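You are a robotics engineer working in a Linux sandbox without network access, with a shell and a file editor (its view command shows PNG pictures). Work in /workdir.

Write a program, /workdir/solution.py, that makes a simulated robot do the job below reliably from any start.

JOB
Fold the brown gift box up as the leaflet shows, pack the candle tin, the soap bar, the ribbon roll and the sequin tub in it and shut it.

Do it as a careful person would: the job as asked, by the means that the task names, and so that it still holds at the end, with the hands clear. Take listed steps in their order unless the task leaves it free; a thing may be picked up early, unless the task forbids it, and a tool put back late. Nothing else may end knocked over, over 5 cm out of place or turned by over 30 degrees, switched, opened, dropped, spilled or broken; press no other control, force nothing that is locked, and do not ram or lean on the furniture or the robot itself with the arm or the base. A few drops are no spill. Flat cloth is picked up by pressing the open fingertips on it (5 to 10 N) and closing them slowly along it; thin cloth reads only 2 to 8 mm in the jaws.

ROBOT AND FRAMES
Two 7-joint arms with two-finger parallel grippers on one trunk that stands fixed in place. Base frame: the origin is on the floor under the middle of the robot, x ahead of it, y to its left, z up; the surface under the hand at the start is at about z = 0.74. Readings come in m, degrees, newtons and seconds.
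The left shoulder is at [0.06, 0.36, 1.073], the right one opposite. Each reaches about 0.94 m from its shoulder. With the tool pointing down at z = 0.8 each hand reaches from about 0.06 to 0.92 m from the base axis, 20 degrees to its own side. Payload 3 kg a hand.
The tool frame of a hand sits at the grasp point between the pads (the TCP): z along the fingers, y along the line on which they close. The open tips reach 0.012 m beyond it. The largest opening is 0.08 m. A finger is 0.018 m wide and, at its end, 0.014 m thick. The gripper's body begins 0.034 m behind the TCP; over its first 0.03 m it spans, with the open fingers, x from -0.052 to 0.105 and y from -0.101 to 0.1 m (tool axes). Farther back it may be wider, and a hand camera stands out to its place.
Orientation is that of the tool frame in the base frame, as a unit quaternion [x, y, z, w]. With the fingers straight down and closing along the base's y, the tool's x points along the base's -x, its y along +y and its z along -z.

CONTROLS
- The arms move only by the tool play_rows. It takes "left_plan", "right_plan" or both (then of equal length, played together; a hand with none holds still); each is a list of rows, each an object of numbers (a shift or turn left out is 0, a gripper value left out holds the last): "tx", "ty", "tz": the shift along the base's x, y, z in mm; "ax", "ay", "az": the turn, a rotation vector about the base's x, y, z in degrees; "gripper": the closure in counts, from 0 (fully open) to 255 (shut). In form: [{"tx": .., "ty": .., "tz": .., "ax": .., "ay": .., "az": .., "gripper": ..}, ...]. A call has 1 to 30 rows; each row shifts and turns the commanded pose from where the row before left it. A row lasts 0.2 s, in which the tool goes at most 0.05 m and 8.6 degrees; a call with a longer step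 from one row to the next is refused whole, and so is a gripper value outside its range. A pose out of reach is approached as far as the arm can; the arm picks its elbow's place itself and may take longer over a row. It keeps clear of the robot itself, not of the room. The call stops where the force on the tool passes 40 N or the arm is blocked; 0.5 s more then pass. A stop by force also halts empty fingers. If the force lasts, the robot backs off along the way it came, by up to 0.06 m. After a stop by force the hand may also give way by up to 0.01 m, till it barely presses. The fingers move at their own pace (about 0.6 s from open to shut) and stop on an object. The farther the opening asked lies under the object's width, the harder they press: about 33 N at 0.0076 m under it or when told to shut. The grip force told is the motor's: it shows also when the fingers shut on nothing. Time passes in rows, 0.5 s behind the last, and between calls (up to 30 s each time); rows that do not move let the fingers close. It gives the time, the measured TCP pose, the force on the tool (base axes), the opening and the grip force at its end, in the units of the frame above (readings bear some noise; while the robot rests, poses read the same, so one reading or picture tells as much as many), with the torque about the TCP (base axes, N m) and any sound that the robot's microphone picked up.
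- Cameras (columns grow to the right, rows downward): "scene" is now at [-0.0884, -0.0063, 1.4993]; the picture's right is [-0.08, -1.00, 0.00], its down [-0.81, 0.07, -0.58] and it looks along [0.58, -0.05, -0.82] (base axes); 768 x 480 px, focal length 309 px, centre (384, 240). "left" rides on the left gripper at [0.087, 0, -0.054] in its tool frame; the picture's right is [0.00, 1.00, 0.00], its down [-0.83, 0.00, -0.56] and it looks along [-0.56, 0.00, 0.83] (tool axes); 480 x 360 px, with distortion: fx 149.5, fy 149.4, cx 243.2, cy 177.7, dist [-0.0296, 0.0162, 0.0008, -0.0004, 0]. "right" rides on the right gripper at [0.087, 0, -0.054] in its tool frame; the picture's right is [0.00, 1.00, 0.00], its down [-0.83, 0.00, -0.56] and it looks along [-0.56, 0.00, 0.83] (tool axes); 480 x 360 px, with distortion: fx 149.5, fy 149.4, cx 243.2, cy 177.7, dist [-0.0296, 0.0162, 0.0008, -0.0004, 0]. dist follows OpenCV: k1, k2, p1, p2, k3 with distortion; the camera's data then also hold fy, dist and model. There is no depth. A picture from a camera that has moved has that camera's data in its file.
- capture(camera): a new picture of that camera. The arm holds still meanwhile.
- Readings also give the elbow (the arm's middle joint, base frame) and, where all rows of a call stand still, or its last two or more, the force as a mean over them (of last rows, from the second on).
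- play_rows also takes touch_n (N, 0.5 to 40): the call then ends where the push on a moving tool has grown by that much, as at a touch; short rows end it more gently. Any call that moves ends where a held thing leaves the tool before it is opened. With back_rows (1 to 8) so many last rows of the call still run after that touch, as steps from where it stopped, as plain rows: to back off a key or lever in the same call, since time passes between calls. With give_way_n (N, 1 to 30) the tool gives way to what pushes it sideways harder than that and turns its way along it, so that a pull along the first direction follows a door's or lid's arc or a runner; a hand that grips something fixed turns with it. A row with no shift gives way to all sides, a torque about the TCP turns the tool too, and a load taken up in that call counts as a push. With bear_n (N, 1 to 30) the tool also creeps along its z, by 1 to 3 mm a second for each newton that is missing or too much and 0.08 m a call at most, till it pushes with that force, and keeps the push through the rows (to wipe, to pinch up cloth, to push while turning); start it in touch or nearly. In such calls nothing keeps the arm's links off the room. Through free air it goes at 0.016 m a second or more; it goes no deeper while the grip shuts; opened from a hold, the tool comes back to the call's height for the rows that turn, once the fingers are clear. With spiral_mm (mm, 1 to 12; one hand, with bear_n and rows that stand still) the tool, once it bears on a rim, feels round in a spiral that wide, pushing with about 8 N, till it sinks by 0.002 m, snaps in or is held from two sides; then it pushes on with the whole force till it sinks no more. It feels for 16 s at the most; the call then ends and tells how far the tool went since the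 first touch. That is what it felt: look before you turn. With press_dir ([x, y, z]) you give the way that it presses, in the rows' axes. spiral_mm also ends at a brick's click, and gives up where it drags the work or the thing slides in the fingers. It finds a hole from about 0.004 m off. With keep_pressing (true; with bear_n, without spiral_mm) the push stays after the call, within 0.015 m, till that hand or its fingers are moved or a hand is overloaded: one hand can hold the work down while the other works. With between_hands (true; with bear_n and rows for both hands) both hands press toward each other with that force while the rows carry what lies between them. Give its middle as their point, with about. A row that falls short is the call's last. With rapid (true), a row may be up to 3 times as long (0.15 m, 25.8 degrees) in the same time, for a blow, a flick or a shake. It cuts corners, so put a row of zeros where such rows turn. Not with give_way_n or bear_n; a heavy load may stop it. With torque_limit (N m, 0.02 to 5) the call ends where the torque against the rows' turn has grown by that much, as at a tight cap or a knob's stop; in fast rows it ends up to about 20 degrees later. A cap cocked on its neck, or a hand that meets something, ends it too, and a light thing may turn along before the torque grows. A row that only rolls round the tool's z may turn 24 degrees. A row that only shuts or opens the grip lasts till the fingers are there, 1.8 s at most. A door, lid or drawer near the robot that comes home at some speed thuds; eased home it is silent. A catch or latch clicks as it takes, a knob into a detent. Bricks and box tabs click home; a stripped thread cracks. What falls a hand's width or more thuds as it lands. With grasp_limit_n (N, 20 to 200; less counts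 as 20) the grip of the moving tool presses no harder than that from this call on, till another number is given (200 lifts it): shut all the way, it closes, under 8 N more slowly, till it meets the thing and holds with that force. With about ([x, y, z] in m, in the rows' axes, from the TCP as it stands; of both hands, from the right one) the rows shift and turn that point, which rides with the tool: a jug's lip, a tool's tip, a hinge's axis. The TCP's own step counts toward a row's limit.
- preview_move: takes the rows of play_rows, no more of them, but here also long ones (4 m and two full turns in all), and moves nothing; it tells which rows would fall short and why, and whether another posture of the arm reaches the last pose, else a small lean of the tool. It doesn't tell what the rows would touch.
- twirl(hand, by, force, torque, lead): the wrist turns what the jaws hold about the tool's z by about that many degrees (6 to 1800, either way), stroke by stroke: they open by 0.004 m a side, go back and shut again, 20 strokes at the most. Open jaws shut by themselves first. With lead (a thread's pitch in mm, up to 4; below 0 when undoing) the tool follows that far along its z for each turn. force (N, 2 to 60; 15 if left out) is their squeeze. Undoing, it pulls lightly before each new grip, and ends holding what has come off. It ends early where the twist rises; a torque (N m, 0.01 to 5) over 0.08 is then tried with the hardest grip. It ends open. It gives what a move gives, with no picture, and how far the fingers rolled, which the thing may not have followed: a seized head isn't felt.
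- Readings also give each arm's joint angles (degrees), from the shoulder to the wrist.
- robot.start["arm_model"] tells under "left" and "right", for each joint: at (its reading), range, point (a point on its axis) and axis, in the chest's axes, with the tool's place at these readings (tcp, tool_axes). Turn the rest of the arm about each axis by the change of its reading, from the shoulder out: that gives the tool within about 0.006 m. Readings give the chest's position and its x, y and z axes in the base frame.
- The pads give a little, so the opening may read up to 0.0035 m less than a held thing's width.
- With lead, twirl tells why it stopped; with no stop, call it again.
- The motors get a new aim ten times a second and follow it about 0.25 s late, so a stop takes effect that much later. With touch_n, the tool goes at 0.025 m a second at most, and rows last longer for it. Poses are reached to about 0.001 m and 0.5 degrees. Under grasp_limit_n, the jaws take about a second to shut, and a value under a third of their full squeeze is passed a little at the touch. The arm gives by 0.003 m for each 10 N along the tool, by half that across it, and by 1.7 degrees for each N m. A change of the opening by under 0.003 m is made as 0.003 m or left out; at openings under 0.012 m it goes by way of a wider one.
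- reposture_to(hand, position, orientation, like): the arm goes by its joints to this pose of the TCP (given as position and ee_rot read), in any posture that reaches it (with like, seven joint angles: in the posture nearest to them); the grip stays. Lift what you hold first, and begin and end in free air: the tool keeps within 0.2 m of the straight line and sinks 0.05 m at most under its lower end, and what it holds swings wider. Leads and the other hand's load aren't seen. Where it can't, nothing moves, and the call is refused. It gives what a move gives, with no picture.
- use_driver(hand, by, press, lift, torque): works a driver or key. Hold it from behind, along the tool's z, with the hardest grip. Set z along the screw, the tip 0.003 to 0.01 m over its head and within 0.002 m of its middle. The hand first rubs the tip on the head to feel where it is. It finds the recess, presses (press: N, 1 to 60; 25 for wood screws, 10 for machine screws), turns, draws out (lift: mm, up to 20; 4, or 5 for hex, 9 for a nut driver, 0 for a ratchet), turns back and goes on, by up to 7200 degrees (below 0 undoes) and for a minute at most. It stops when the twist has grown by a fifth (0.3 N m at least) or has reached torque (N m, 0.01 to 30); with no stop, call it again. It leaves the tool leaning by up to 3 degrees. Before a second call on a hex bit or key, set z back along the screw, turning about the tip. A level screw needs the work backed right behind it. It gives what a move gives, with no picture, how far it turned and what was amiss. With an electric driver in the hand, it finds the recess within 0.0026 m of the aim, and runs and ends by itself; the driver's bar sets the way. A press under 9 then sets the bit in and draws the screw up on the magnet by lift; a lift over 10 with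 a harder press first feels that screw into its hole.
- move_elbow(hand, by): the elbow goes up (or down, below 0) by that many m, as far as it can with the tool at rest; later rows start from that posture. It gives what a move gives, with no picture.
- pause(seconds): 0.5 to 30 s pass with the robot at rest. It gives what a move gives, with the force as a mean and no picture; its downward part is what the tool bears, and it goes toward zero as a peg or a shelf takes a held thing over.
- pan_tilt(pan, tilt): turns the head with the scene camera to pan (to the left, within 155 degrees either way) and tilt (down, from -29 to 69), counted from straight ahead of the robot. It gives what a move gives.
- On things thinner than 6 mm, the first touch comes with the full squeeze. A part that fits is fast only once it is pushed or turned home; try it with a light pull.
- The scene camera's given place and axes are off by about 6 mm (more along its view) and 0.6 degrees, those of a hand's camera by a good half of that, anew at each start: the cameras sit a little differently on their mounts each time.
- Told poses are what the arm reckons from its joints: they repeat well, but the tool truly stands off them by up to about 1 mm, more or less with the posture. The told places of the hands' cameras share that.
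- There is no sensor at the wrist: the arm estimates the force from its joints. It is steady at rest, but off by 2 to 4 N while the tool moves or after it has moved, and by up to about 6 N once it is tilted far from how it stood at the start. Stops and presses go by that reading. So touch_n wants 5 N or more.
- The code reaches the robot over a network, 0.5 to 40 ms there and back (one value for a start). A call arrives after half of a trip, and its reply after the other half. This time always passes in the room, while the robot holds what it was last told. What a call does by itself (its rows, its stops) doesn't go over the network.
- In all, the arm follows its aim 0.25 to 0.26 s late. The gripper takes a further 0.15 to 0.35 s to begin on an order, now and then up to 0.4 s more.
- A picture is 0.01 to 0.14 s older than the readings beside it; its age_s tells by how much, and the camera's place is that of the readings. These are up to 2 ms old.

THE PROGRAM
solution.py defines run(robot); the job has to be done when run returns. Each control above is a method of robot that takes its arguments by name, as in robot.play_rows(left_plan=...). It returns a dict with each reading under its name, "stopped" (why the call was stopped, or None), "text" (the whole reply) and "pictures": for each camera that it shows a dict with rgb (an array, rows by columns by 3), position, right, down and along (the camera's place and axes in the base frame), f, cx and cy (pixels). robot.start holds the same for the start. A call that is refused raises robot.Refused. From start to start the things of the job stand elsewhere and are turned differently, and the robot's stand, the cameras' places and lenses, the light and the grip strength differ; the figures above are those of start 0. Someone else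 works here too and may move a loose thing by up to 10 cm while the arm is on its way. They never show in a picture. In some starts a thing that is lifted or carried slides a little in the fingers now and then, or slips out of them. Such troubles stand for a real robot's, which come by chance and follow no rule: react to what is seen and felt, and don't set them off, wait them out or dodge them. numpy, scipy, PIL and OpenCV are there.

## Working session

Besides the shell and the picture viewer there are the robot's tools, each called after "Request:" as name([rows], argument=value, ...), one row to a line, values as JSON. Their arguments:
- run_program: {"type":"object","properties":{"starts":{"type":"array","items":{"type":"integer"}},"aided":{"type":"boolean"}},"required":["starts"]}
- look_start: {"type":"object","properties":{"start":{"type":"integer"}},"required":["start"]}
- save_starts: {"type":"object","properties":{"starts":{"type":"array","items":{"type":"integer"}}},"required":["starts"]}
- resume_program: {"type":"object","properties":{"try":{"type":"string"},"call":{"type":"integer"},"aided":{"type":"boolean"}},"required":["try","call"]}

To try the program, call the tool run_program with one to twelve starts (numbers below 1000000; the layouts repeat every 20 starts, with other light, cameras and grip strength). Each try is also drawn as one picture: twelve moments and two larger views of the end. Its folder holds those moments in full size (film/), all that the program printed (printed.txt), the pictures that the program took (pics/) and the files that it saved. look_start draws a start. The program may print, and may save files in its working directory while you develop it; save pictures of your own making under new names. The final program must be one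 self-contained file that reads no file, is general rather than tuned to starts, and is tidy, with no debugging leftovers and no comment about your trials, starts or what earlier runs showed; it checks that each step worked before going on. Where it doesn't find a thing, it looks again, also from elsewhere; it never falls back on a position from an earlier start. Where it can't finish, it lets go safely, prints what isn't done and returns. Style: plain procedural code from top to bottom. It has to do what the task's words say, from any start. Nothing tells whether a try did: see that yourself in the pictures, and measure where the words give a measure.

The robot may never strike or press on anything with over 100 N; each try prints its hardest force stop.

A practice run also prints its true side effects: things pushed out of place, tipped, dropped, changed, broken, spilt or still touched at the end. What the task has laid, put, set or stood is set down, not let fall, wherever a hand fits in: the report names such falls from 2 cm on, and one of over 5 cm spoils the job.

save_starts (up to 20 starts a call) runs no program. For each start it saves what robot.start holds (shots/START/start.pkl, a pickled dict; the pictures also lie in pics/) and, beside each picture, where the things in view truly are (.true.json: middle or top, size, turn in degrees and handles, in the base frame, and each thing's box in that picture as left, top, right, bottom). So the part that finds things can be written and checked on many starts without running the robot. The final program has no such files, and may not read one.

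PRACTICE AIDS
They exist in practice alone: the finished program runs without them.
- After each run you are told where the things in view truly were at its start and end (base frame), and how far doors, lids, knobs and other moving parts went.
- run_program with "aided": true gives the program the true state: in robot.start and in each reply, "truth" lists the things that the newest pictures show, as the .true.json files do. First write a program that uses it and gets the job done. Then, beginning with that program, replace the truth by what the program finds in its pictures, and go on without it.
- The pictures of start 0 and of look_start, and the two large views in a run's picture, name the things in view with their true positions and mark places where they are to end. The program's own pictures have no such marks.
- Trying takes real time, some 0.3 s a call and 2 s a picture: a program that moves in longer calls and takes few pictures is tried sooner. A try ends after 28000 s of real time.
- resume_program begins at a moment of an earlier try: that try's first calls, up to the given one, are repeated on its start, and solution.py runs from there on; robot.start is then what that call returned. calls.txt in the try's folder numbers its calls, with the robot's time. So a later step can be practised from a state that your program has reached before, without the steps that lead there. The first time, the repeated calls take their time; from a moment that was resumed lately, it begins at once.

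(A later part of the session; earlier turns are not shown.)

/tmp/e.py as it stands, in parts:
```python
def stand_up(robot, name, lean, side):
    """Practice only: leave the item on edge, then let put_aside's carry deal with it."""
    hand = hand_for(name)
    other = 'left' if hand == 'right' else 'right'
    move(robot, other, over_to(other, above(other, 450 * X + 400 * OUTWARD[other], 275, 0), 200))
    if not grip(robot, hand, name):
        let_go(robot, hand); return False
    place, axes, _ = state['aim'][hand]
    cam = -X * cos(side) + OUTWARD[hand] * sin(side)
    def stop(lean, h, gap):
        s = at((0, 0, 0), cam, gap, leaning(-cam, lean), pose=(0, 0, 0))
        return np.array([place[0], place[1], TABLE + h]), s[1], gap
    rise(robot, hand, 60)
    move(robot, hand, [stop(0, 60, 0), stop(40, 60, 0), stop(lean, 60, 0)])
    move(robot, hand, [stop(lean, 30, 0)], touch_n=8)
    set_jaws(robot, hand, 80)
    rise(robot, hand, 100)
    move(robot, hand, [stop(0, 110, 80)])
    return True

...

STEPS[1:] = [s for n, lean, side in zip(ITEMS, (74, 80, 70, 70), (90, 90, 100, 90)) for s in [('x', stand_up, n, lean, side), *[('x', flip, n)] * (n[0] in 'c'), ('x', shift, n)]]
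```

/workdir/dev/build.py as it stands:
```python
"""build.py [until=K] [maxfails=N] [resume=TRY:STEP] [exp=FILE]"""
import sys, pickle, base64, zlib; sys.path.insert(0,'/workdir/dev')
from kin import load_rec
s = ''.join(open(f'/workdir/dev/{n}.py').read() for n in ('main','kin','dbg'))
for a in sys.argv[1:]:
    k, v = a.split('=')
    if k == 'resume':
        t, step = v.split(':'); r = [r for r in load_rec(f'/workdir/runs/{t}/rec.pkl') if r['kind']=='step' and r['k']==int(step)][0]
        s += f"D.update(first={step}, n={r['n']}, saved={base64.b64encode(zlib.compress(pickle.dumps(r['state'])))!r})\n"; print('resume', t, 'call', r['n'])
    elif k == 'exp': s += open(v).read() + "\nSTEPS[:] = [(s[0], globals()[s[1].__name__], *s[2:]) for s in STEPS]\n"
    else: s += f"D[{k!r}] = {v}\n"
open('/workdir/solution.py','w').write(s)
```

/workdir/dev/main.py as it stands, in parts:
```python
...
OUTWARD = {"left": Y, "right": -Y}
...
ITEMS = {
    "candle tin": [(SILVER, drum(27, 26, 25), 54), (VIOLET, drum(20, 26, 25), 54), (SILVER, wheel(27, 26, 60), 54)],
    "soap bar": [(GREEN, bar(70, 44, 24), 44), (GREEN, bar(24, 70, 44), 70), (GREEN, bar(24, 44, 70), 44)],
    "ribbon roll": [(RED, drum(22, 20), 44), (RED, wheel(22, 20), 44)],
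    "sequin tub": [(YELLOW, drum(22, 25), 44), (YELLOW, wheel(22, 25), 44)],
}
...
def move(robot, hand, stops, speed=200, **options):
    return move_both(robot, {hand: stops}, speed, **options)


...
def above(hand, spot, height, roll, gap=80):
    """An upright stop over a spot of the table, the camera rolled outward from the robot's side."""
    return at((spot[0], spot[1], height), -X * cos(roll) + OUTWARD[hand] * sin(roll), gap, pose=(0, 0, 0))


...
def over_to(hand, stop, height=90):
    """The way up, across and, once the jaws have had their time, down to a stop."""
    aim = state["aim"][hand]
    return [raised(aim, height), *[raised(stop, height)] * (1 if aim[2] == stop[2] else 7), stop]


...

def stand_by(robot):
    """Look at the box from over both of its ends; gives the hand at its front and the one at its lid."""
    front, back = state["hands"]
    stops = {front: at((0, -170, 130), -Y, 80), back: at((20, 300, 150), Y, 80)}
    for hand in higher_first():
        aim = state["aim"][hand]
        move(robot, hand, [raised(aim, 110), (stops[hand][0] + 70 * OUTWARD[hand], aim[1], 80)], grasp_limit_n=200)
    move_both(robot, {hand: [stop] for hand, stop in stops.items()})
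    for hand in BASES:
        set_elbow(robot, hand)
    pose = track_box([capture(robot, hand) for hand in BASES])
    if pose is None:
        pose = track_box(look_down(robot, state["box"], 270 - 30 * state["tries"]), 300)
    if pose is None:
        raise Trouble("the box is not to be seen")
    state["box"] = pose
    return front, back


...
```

```bash
cd /workdir; grep -E "^== |/[0-9]+$|True|False" runs/097_start*/log.txt | grep -E "cand|== [1-3] " | cut -c1-170 | head -40; ls runs | grep -E "^09[67]"
```

```text
runs/097_start120/log.txt:  spot candle tin True [391.5 -441.4 44.9 54.0 26.0] err [0.5 1.6]
runs/097_start120/log.txt:== 1 stand_up candle tin 74 90
runs/097_start120/log.txt:  spot candle tin True [391.5 -442.9 41.4 54.0 26.0] err [0.5 0.1]
runs/097_start120/log.txt:  spot candle tin True [390.8 -442.1 89.1 54.0 26.0] err [-0.2 0.9]
runs/097_start120/log.txt:== 2 flip candle tin
runs/097_start120/log.txt:  spot candle tin True [376.5 -444.6 88.4 54.0 54.0] err [-0.5 0.4]
runs/097_start120/log.txt:  spot candle tin True [376.4 -444.5 89.1 54.0 54.0] err [-0.6 0.5]
runs/097_start120/log.txt:  spot candle tin True [377.0 -443.4 90.1 54.0 54.0] err [-0.0 1.6]
runs/097_start120/log.txt:== 3 shift candle tin
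runs/097_start120/log.txt:  spot candle tin True [373.5 -439.5 99.3 54.0 54.0] err [-1.5 1.5]
runs/097_start120/log.txt:  spot candle tin True [376.1 -450.7 94.4 54.0 26.0] err [1.1 -9.7]
runs/097_start120/log.txt:  spot candle tin True [377.3 -429.4 88.8 54.0 26.0] err [-0.7 -0.4]
runs/097_start120/log.txt:== 3 shift candle tin
runs/097_start120/log.txt:  spot candle tin True [377.4 -429.4 91.8 54.0 26.0] err [-0.6 -0.4]
runs/097_start120/log.txt:  spot candle tin True [377.2 -430.5 134.3 54.0 26.0] err [-0.8 -1.5]
runs/097_start120/log.txt:  spot candle tin True [376.6 -453.1 178.4 54.0 26.0] err [-0.4 -0.1]
runs/097_start129/log.txt:  spot candle tin True [617.3 -514.8 73.7 54.0 26.0] err [-0.7 -0.8]
runs/097_start129/log.txt:== 1 stand_up candle tin 74 90
runs/097_start129/log.txt:  spot candle tin True [617.7 -513.7 89.5 54.0 26.0] err [-0.3 0.3]
runs/097_start129/log.txt:  spot candle tin True [617.8 -512.8 134.9 54.0 26.0] err [-0.2 1.2]
runs/097_start129/log.txt:== 2 flip candle tin
runs/097_start129/log.txt:  spot candle tin True [617.2 -514.2 91.8 54.0 54.0] err [-1.8 0.8]
runs/097_start129/log.txt:  spot candle tin True [617.8 -513.0 89.0 54.0 54.0] err [-1.2 2.0]
runs/097_start129/log.txt:== 3 shift candle tin
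runs/097_start129/log.txt:  spot candle tin True [617.4 -512.2 100.2 54.0 54.0] err [-1.6 1.8]
runs/097_start129/log.txt:  spot candle tin True [620.0 -522.3 85.7 54.0 26.0] err [1.0 -8.3]
runs/097_start129/log.txt:  spot candle tin True [620.0 -505.1 89.5 54.0 26.0] err [-0.0 0.9]
runs/097_start129/log.txt:== 3 shift candle tin
runs/097_start129/log.txt:  spot candle tin True [619.5 -505.6 180.1 54.0 26.0] err [-0.5 0.4]
runs/097_start129/log.txt:  spot candle tin True [620.0 -504.8 135.3 54.0 26.0] err [-0.0 1.2]
runs/097_start129/log.txt:  spot candle tin True [620.4 -524.5 90.4 54.0 26.0] err [-0.6 0.5]
096_start120
096_start127
096_start129
097_start120
097_start129
```

```bash
cd /workdir; python3 - <<'E'
s=open('/tmp/e.py').read()
s=s[:s.index('STEPS[1:]')]
s=s.replace("""    move(robot, other, over_to(other, above(other, 450 * X + 400 * OUTWARD[other], 275, 0), 200))
""","""    stand_by(robot)
""")
s+="STEPS[15:19] = [s for n, lean, side in zip(ITEMS, (74, 80, 70, 70), (90, 90, 100, 90)) for s in [('x', stand_up, n, lean, side), ('x', pack, n)]]\n"
open('/tmp/e2.py','w').write(s)
E
python3 dev/build.py maxfails=14 exp=/tmp/e2.py
```

```text
(no output)
```

Request:
run_program(starts=[120,129,127,110], aided=true)

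```text
start 120: the program ran to its end; ended at 1351 s after 777 calls; force stops 2, the hardest at 43 N; side effects: none; picture: runs/099_start120/film.png
truly, at the start (base frame, m): brown gift box middle [0.424, -0.176, 0.741], turned 0.0 degrees; candle tin middle [0.391, -0.443, 0.753], turned -52.0 degrees; brown gift box inside top [0.424, -0.175, 0.743], turned 0.0 degrees; soap bar middle [0.513, -0.528, 0.752], turned -93.0 degrees; ribbon roll middle [0.441, 0.303, 0.75], turned -176.0 degrees; sequin tub middle [0.361, 0.258, 0.752], turned 78.0 degrees; brown gift box inner wall middle [0.423, -0.354, 0.741], turned to -0.0 degrees (shut 90.0, open 0.0); brown gift box wall top middle [0.423, -0.324, 0.741], turned to -0.0 degrees (shut 90.0, open 0.0); brown gift box front wall middle [0.423, -0.294, 0.741], turned to -0.0 degrees (shut 90.0, open 0.0); brown gift box left front ear middle [0.3, -0.293, 0.741], turned to -0.0 degrees (shut 90.0, open 0.0); brown gift box right front ear middle [0.546, -0.294, 0.741], turned to -0.0 degrees (shut 90.0, open 0.0); gift box leaflet middle [0.727, -0.123, 0.873], turned -94.0 degrees; brown gift box left side middle [0.301, -0.176, 0.741], turned to 0.0 degrees (shut 90.0, open 0.0); brown gift box right lid wing middle [0.538, 0.058, 0.741], turned to 0.0 degrees (shut 90.0, open 0.0); brown gift box right back ear middle [0.548, -0.059, 0.741], turned to 0.0 degrees (shut 90.0, open 0.0); brown gift box right side middle [0.547, -0.177, 0.741], turned to 0.0 degrees (shut 90.0, open 0.0)
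truly, at the end (base frame, m): brown gift box middle [0.353, -0.107, 0.741], turned 1.0 degrees; candle tin middle [0.388, -0.125, 0.756], turned 80.0 degrees; brown gift box inside top [0.353, -0.105, 0.743], turned 1.0 degrees; soap bar middle [0.315, -0.126, 0.755], turned 91.0 degrees; ribbon roll middle [0.388, -0.058, 0.753], turned 166.0 degrees; sequin tub middle [0.314, -0.063, 0.755], turned -77.0 degrees; brown gift box wall top middle [0.356, -0.195, 0.795], turned to 88.7 degrees (shut 90.0, open 0.0); brown gift box front wall middle [0.356, -0.198, 0.768], turned to 89.5 degrees (shut 90.0, open 0.0); brown gift box inner wall middle [0.356, -0.191, 0.769], turned to 90.6 degrees (shut 90.0, open 0.0); brown gift box right side middle [0.45, -0.104, 0.768], turned to 90.0 degrees (shut 90.0, open 0.0); brown gift box left side middle [0.257, -0.109, 0.768], turned to 90.6 degrees (shut 90.0, open 0.0); brown gift box lid middle [0.351, -0.007, 0.866], turned to 54.5 degrees (shut 90.0, open 0.0); brown gift box right lid wing middle [0.444, -0.026, 0.864], turned to 88.5 degrees (shut 90.0, open 0.0); brown gift box left lid wing middle [0.26, -0.031, 0.864], turned to 89.9 degrees (shut 90.0, open 0.0); brown gift box lid flap middle [0.352, -0.034, 0.971], turned to -11.1 degrees (shut 90.0, open 0.0); brown gift box right back ear middle [0.418, -0.016, 0.768], turned to 88.5 degrees (shut 90.0, open 0.0)
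truly, parts that move: brown gift box inner wall turns from 90 (shut) to 0 (open) degrees: -0 at the start, -0 to 108.7 on the way, 90.6 at the end; brown gift box wall top turns from 90 (shut) to 0 (open) degrees: -0 at the start, -0 to 96.9 on the way, 88.7 at the end; brown gift box front wall turns from 90 (shut) to 0 (open) degrees: -0 at the start, -0 to 90.5 on the way, 89.5 at the end; brown gift box left front ear turns from 90 (shut) to 0 (open) degrees: -0 at the start, -71.8 to 154.4 on the way, 89.6 at the end; brown gift box right front ear turns from 90 (shut) to 0 (open) degrees: -0 at the start, -69.9 to 157.5 on the way, 89.6 at the end; brown gift box left side turns from 90 (shut) to 0 (open) degrees: 0 at the start, 0 to 158.9 on the way, 90.6 at the end; brown gift box right lid wing turns from 90 (shut) to 0 (open) degrees: 0 at the start, 0 to 159.1 on the way, 88.5 at the end; brown gift box right back ear turns from 90 (shut) to 0 (open) degrees: 0 at the start, -69.8 to 159.2 on the way, 88.5 at the end
Could not shut the lid: the box has moved. Not done: shut the lid

start 129: the program ran to its end; ended at 1233 s after 719 calls; force stops 0; side effects: none; picture: runs/099_start129/film.png
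truly, at the start (base frame, m): brown gift box middle [0.554, -0.063, 0.741], turned 167.0 degrees; candle tin middle [0.618, -0.514, 0.753], turned -13.0 degrees; brown gift box inside top [0.554, -0.065, 0.743], turned 167.0 degrees; soap bar middle [0.401, -0.49, 0.752], turned 167.0 degrees; ribbon roll middle [0.372, 0.219, 0.75], turned 139.0 degrees; sequin tub middle [0.421, 0.382, 0.752], turned -159.0 degrees; brown gift box inner wall middle [0.593, 0.11, 0.741], turned to -0.0 degrees (shut 90.0, open 0.0); brown gift box wall top middle [0.587, 0.081, 0.741], turned to -0.0 degrees (shut 90.0, open 0.0); brown gift box front wall middle [0.58, 0.052, 0.741], turned to -0.0 degrees (shut 90.0, open 0.0); brown gift box right front ear middle [0.46, 0.078, 0.741], turned to -0.0 degrees (shut 90.0, open 0.0); brown gift box left front ear middle [0.7, 0.025, 0.741], turned to -0.0 degrees (shut 90.0, open 0.0); brown gift box lid flap middle [0.481, -0.395, 0.741], turned to 0.0 degrees (shut 90.0, open 0.0); brown gift box left lid wing middle [0.613, -0.317, 0.741], turned to 0.0 degrees (shut 90.0, open 0.0); brown gift box lid middle [0.504, -0.289, 0.741], turned to 0.0 degrees (shut 90.0, open 0.0); brown gift box right side middle [0.434, -0.037, 0.741], turned to 0.0 degrees (shut 90.0, open 0.0); brown gift box left side middle [0.675, -0.09, 0.741], turned to 0.0 degrees (shut 90.0, open 0.0)
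truly, at the end (base frame, m): brown gift box wall top middle [0.4, 0.101, 0.795], turned to 88.9 degrees (shut 90.0, open 0.0); brown gift box front wall middle [0.4, 0.105, 0.768], turned to 89.5 degrees (shut 90.0, open 0.0); brown gift box inner wall middle [0.4, 0.098, 0.769], turned to 90.3 degrees (shut 90.0, open 0.0); brown gift box lid flap middle [0.4, 0.093, 0.77], turned to 86.8 degrees (shut 90.0, open 0.0); brown gift box lid middle [0.399, 0.006, 0.794], turned to 93.0 degrees (shut 90.0, open 0.0); brown gift box right lid wing middle [0.307, 0.01, 0.773], turned to 90.4 degrees (shut 90.0, open 0.0); brown gift box left side middle [0.496, 0.012, 0.768], turned to 90.0 degrees (shut 90.0, open 0.0); brown gift box right side middle [0.303, 0.014, 0.768], turned to 91.1 degrees (shut 90.0, open 0.0); brown gift box back wall middle [0.398, -0.08, 0.768], turned to 87.6 degrees (shut 90.0, open 0.0)
truly, parts that move: brown gift box inner wall turns from 90 (shut) to 0 (open) degrees: -0 at the start, -0 to 109 on the way, 90.3 at the end; brown gift box wall top turns from 90 (shut) to 0 (open) degrees: -0 at the start, -0 to 97.4 on the way, 88.9 at the end; brown gift box front wall turns from 90 (shut) to 0 (open) degrees: -0 at the start, -0 to 89.9 on the way, 89.5 at the end; brown gift box right front ear turns from 90 (shut) to 0 (open) degrees: -0 at the start, -70.1 to 156.6 on the way, 89.6 at the end; brown gift box left front ear turns from 90 (shut) to 0 (open) degrees: -0 at the start, -69.2 to 157.1 on the way, 89.6 at the end; brown gift box lid flap turns from 90 (shut) to 0 (open) degrees: 0 at the start, 0 to 134.6 on the way, 86.8 at the end; brown gift box left lid wing turns from 90 (shut) to 0 (open) degrees: 0 at the start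, 0 to 158.8 on the way, 88.3 at the end; brown gift box lid turns from 90 (shut) to 0 (open) degrees: 0 at the start, -1.3 to 93 on the way, 93 at the end
The box is folded, packed and shut.

start 127: the program ran to its end; ended at 1241 s after 736 calls; force stops 0; side effects: none; picture: runs/099_start127/film.png
truly, at the start (base frame, m): brown gift box middle [0.684, -0.043, 0.741], turned -17.0 degrees; candle tin middle [0.677, -0.326, 0.753], turned 0.0 degrees; brown gift box inside top [0.685, -0.041, 0.743], turned -17.0 degrees; soap bar middle [0.706, -0.418, 0.752], turned -162.0 degrees; ribbon roll middle [0.677, 0.436, 0.75], turned 160.0 degrees; sequin tub middle [0.639, 0.35, 0.752], turned 156.0 degrees; brown gift box left back ear middle [0.602, 0.106, 0.741], turned to 0.0 degrees (shut 90.0, open 0.0); brown gift box left lid wing middle [0.647, 0.215, 0.741], turned to 0.0 degrees (shut 90.0, open 0.0); brown gift box left side middle [0.567, -0.006, 0.741], turned to 0.0 degrees (shut 90.0, open 0.0); brown gift box left front ear middle [0.532, -0.118, 0.741], turned to -0.0 degrees (shut 90.0, open 0.0); brown gift box inner wall middle [0.631, -0.212, 0.741], turned to -0.0 degrees (shut 90.0, open 0.0); brown gift box wall top middle [0.64, -0.184, 0.741], turned to -0.0 degrees (shut 90.0, open 0.0); brown gift box front wall middle [0.649, -0.155, 0.741], turned to -0.0 degrees (shut 90.0, open 0.0); brown gift box back wall middle [0.72, 0.07, 0.741], turned to -0.0 degrees (shut 90.0, open 0.0); brown gift box lid middle [0.754, 0.178, 0.741], turned to 0.0 degrees (shut 90.0, open 0.0); brown gift box lid flap middle [0.787, 0.281, 0.741], turned to 0.0 degrees (shut 90.0, open 0.0)
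truly, at the end (base frame, m): brown gift box wall top middle [0.636, -0.186, 0.795], turned to 87.1 degrees (shut 90.0, open 0.0); brown gift box front wall middle [0.636, -0.189, 0.768], turned to 89.5 degrees (shut 90.0, open 0.0); brown gift box inner wall middle [0.636, -0.182, 0.769], turned to 92.2 degrees (shut 90.0, open 0.0); brown gift box lid flap middle [0.636, -0.178, 0.77], turned to 86.7 degrees (shut 90.0, open 0.0); brown gift box lid middle [0.636, -0.09, 0.793], turned to 93.1 degrees (shut 90.0, open 0.0); brown gift box right side middle [0.732, -0.097, 0.768], turned to 89.8 degrees (shut 90.0, open 0.0); brown gift box left side middle [0.54, -0.098, 0.768], turned to 91.4 degrees (shut 90.0, open 0.0); brown gift box back wall middle [0.635, -0.005, 0.768], turned to 87.7 degrees (shut 90.0, open 0.0); gift box leaflet middle [1.02, 0.026, 0.873], turned -93.0 degrees
truly, parts that move: brown gift box left back ear turns from 90 (shut) to 0 (open) degrees: 0 at the start, -70.3 to 158.6 on the way, 89.5 at the end; brown gift box left lid wing turns from 90 (shut) to 0 (open) degrees: 0 at the start, 0 to 159 on the way, 90 at the end; brown gift box left side turns from 90 (shut) to 0 (open) degrees: 0 at the start, -0.8 to 158.4 on the way, 91.4 at the end; brown gift box left front ear turns from 90 (shut) to 0 (open) degrees: -0 at the start, -70.3 to 156.3 on the way, 89.6 at the end; brown gift box inner wall turns from 90 (shut) to 0 (open) degrees: -0 at the start, -0 to 108.8 on the way, 92.2 at the end; brown gift box wall top turns from 90 (shut) to 0 (open) degrees: -0 at the start, -0 to 97.4 on the way, 87.1 at the end; brown gift box front wall turns from 90 (shut) to 0 (open) degrees: -0 at the start, -0 to 90.3 on the way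, 89.5 at the end; brown gift box back wall turns from 90 (shut) to 0 (open) degrees: -0 at the start, -0.2 to 90.5 on the way, 87.7 at the end
The box is folded, packed and shut.

start 110: the program ran to its end; ended at 1270 s after 735 calls; force stops 2, the hardest at 40 N; side effects: none; picture: runs/099_start110/film.png
truly, at the start (base frame, m): brown gift box middle [0.498, -0.01, 0.741], turned -150.0 degrees; candle tin middle [0.531, -0.422, 0.753], turned -120.0 degrees; brown gift box inside top [0.499, -0.011, 0.743], turned -150.0 degrees; soap bar middle [0.773, -0.256, 0.752], turned -167.0 degrees; ribbon roll middle [0.511, 0.392, 0.75], turned 64.0 degrees; sequin tub middle [0.388, 0.271, 0.752], turned 15.0 degrees; brown gift box lid middle [0.613, -0.21, 0.741], turned to 0.0 degrees (shut 90.0, open 0.0); brown gift box right lid wing middle [0.517, -0.269, 0.741], turned to 0.0 degrees (shut 90.0, open 0.0); brown gift box back wall middle [0.557, -0.112, 0.741], turned to -0.0 degrees (shut 90.0, open 0.0); brown gift box right back ear middle [0.45, -0.173, 0.741], turned to 0.0 degrees (shut 90.0, open 0.0); brown gift box lid flap middle [0.667, -0.305, 0.741], turned to 0.0 degrees (shut 90.0, open 0.0); brown gift box left lid wing middle [0.713, -0.158, 0.741], turned to 0.0 degrees (shut 90.0, open 0.0); brown gift box left back ear middle [0.663, -0.051, 0.741], turned to 0.0 degrees (shut 90.0, open 0.0); brown gift box left front ear middle [0.547, 0.153, 0.741], turned to -0.0 degrees (shut 90.0, open 0.0); gift box leaflet middle [0.845, 0.13, 0.873], turned -86.0 degrees; brown gift box right side middle [0.391, -0.071, 0.741], turned to 0.0 degrees (shut 90.0, open 0.0)
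truly, at the end (base frame, m): brown gift box middle [0.441, 0.023, 0.741], turned 180.0 degrees; brown gift box wall top middle [0.442, 0.111, 0.795], turned to 89.6 degrees (shut 90.0, open 0.0); brown gift box front wall middle [0.442, 0.115, 0.768], turned to 89.5 degrees (shut 90.0, open 0.0); brown gift box inner wall middle [0.442, 0.107, 0.768], turned to 89.6 degrees (shut 90.0, open 0.0); brown gift box lid middle [0.441, 0.016, 0.793], turned to 93.4 degrees (shut 90.0, open 0.0); brown gift box left side middle [0.538, 0.022, 0.768], turned to 89.9 degrees (shut 90.0, open 0.0); brown gift box right side middle [0.345, 0.023, 0.768], turned to 91.2 degrees (shut 90.0, open 0.0); brown gift box back wall middle [0.441, -0.07, 0.768], turned to 87.7 degrees (shut 90.0, open 0.0); gift box leaflet middle [0.845, 0.13, 0.873], turned -86.0 degrees
truly, parts that move: brown gift box lid turns from 90 (shut) to 0 (open) degrees: 0 at the start, -1.4 to 93.4 on the way, 93.4 at the end; brown gift box right lid wing turns from 90 (shut) to 0 (open) degrees: 0 at the start, -0.3 to 159.9 on the way, 91 at the end; brown gift box back wall turns from 90 (shut) to 0 (open) degrees: -0 at the start, -0.2 to 90.5 on the way, 87.7 at the end; brown gift box right back ear turns from 90 (shut) to 0 (open) degrees: 0 at the start, -69.8 to 160.1 on the way, 89.6 at the end; brown gift box lid flap turns from 90 (shut) to 0 (open) degrees: 0 at the start, 0 to 135.7 on the way, 86.3 at the end; brown gift box left lid wing turns from 90 (shut) to 0 (open) degrees: 0 at the start, 0 to 156.5 on the way, 88.5 at the end; brown gift box left back ear turns from 90 (shut) to 0 (open) degrees: 0 at the start, -68.3 to 157.9 on the way, 89.6 at the end; brown gift box left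 front ear turns from 90 (shut) to 0 (open) degrees: -0 at the start, -68.3 to 157.3 on the way, 89.6 at the end
The box is folded, packed and shut.
```

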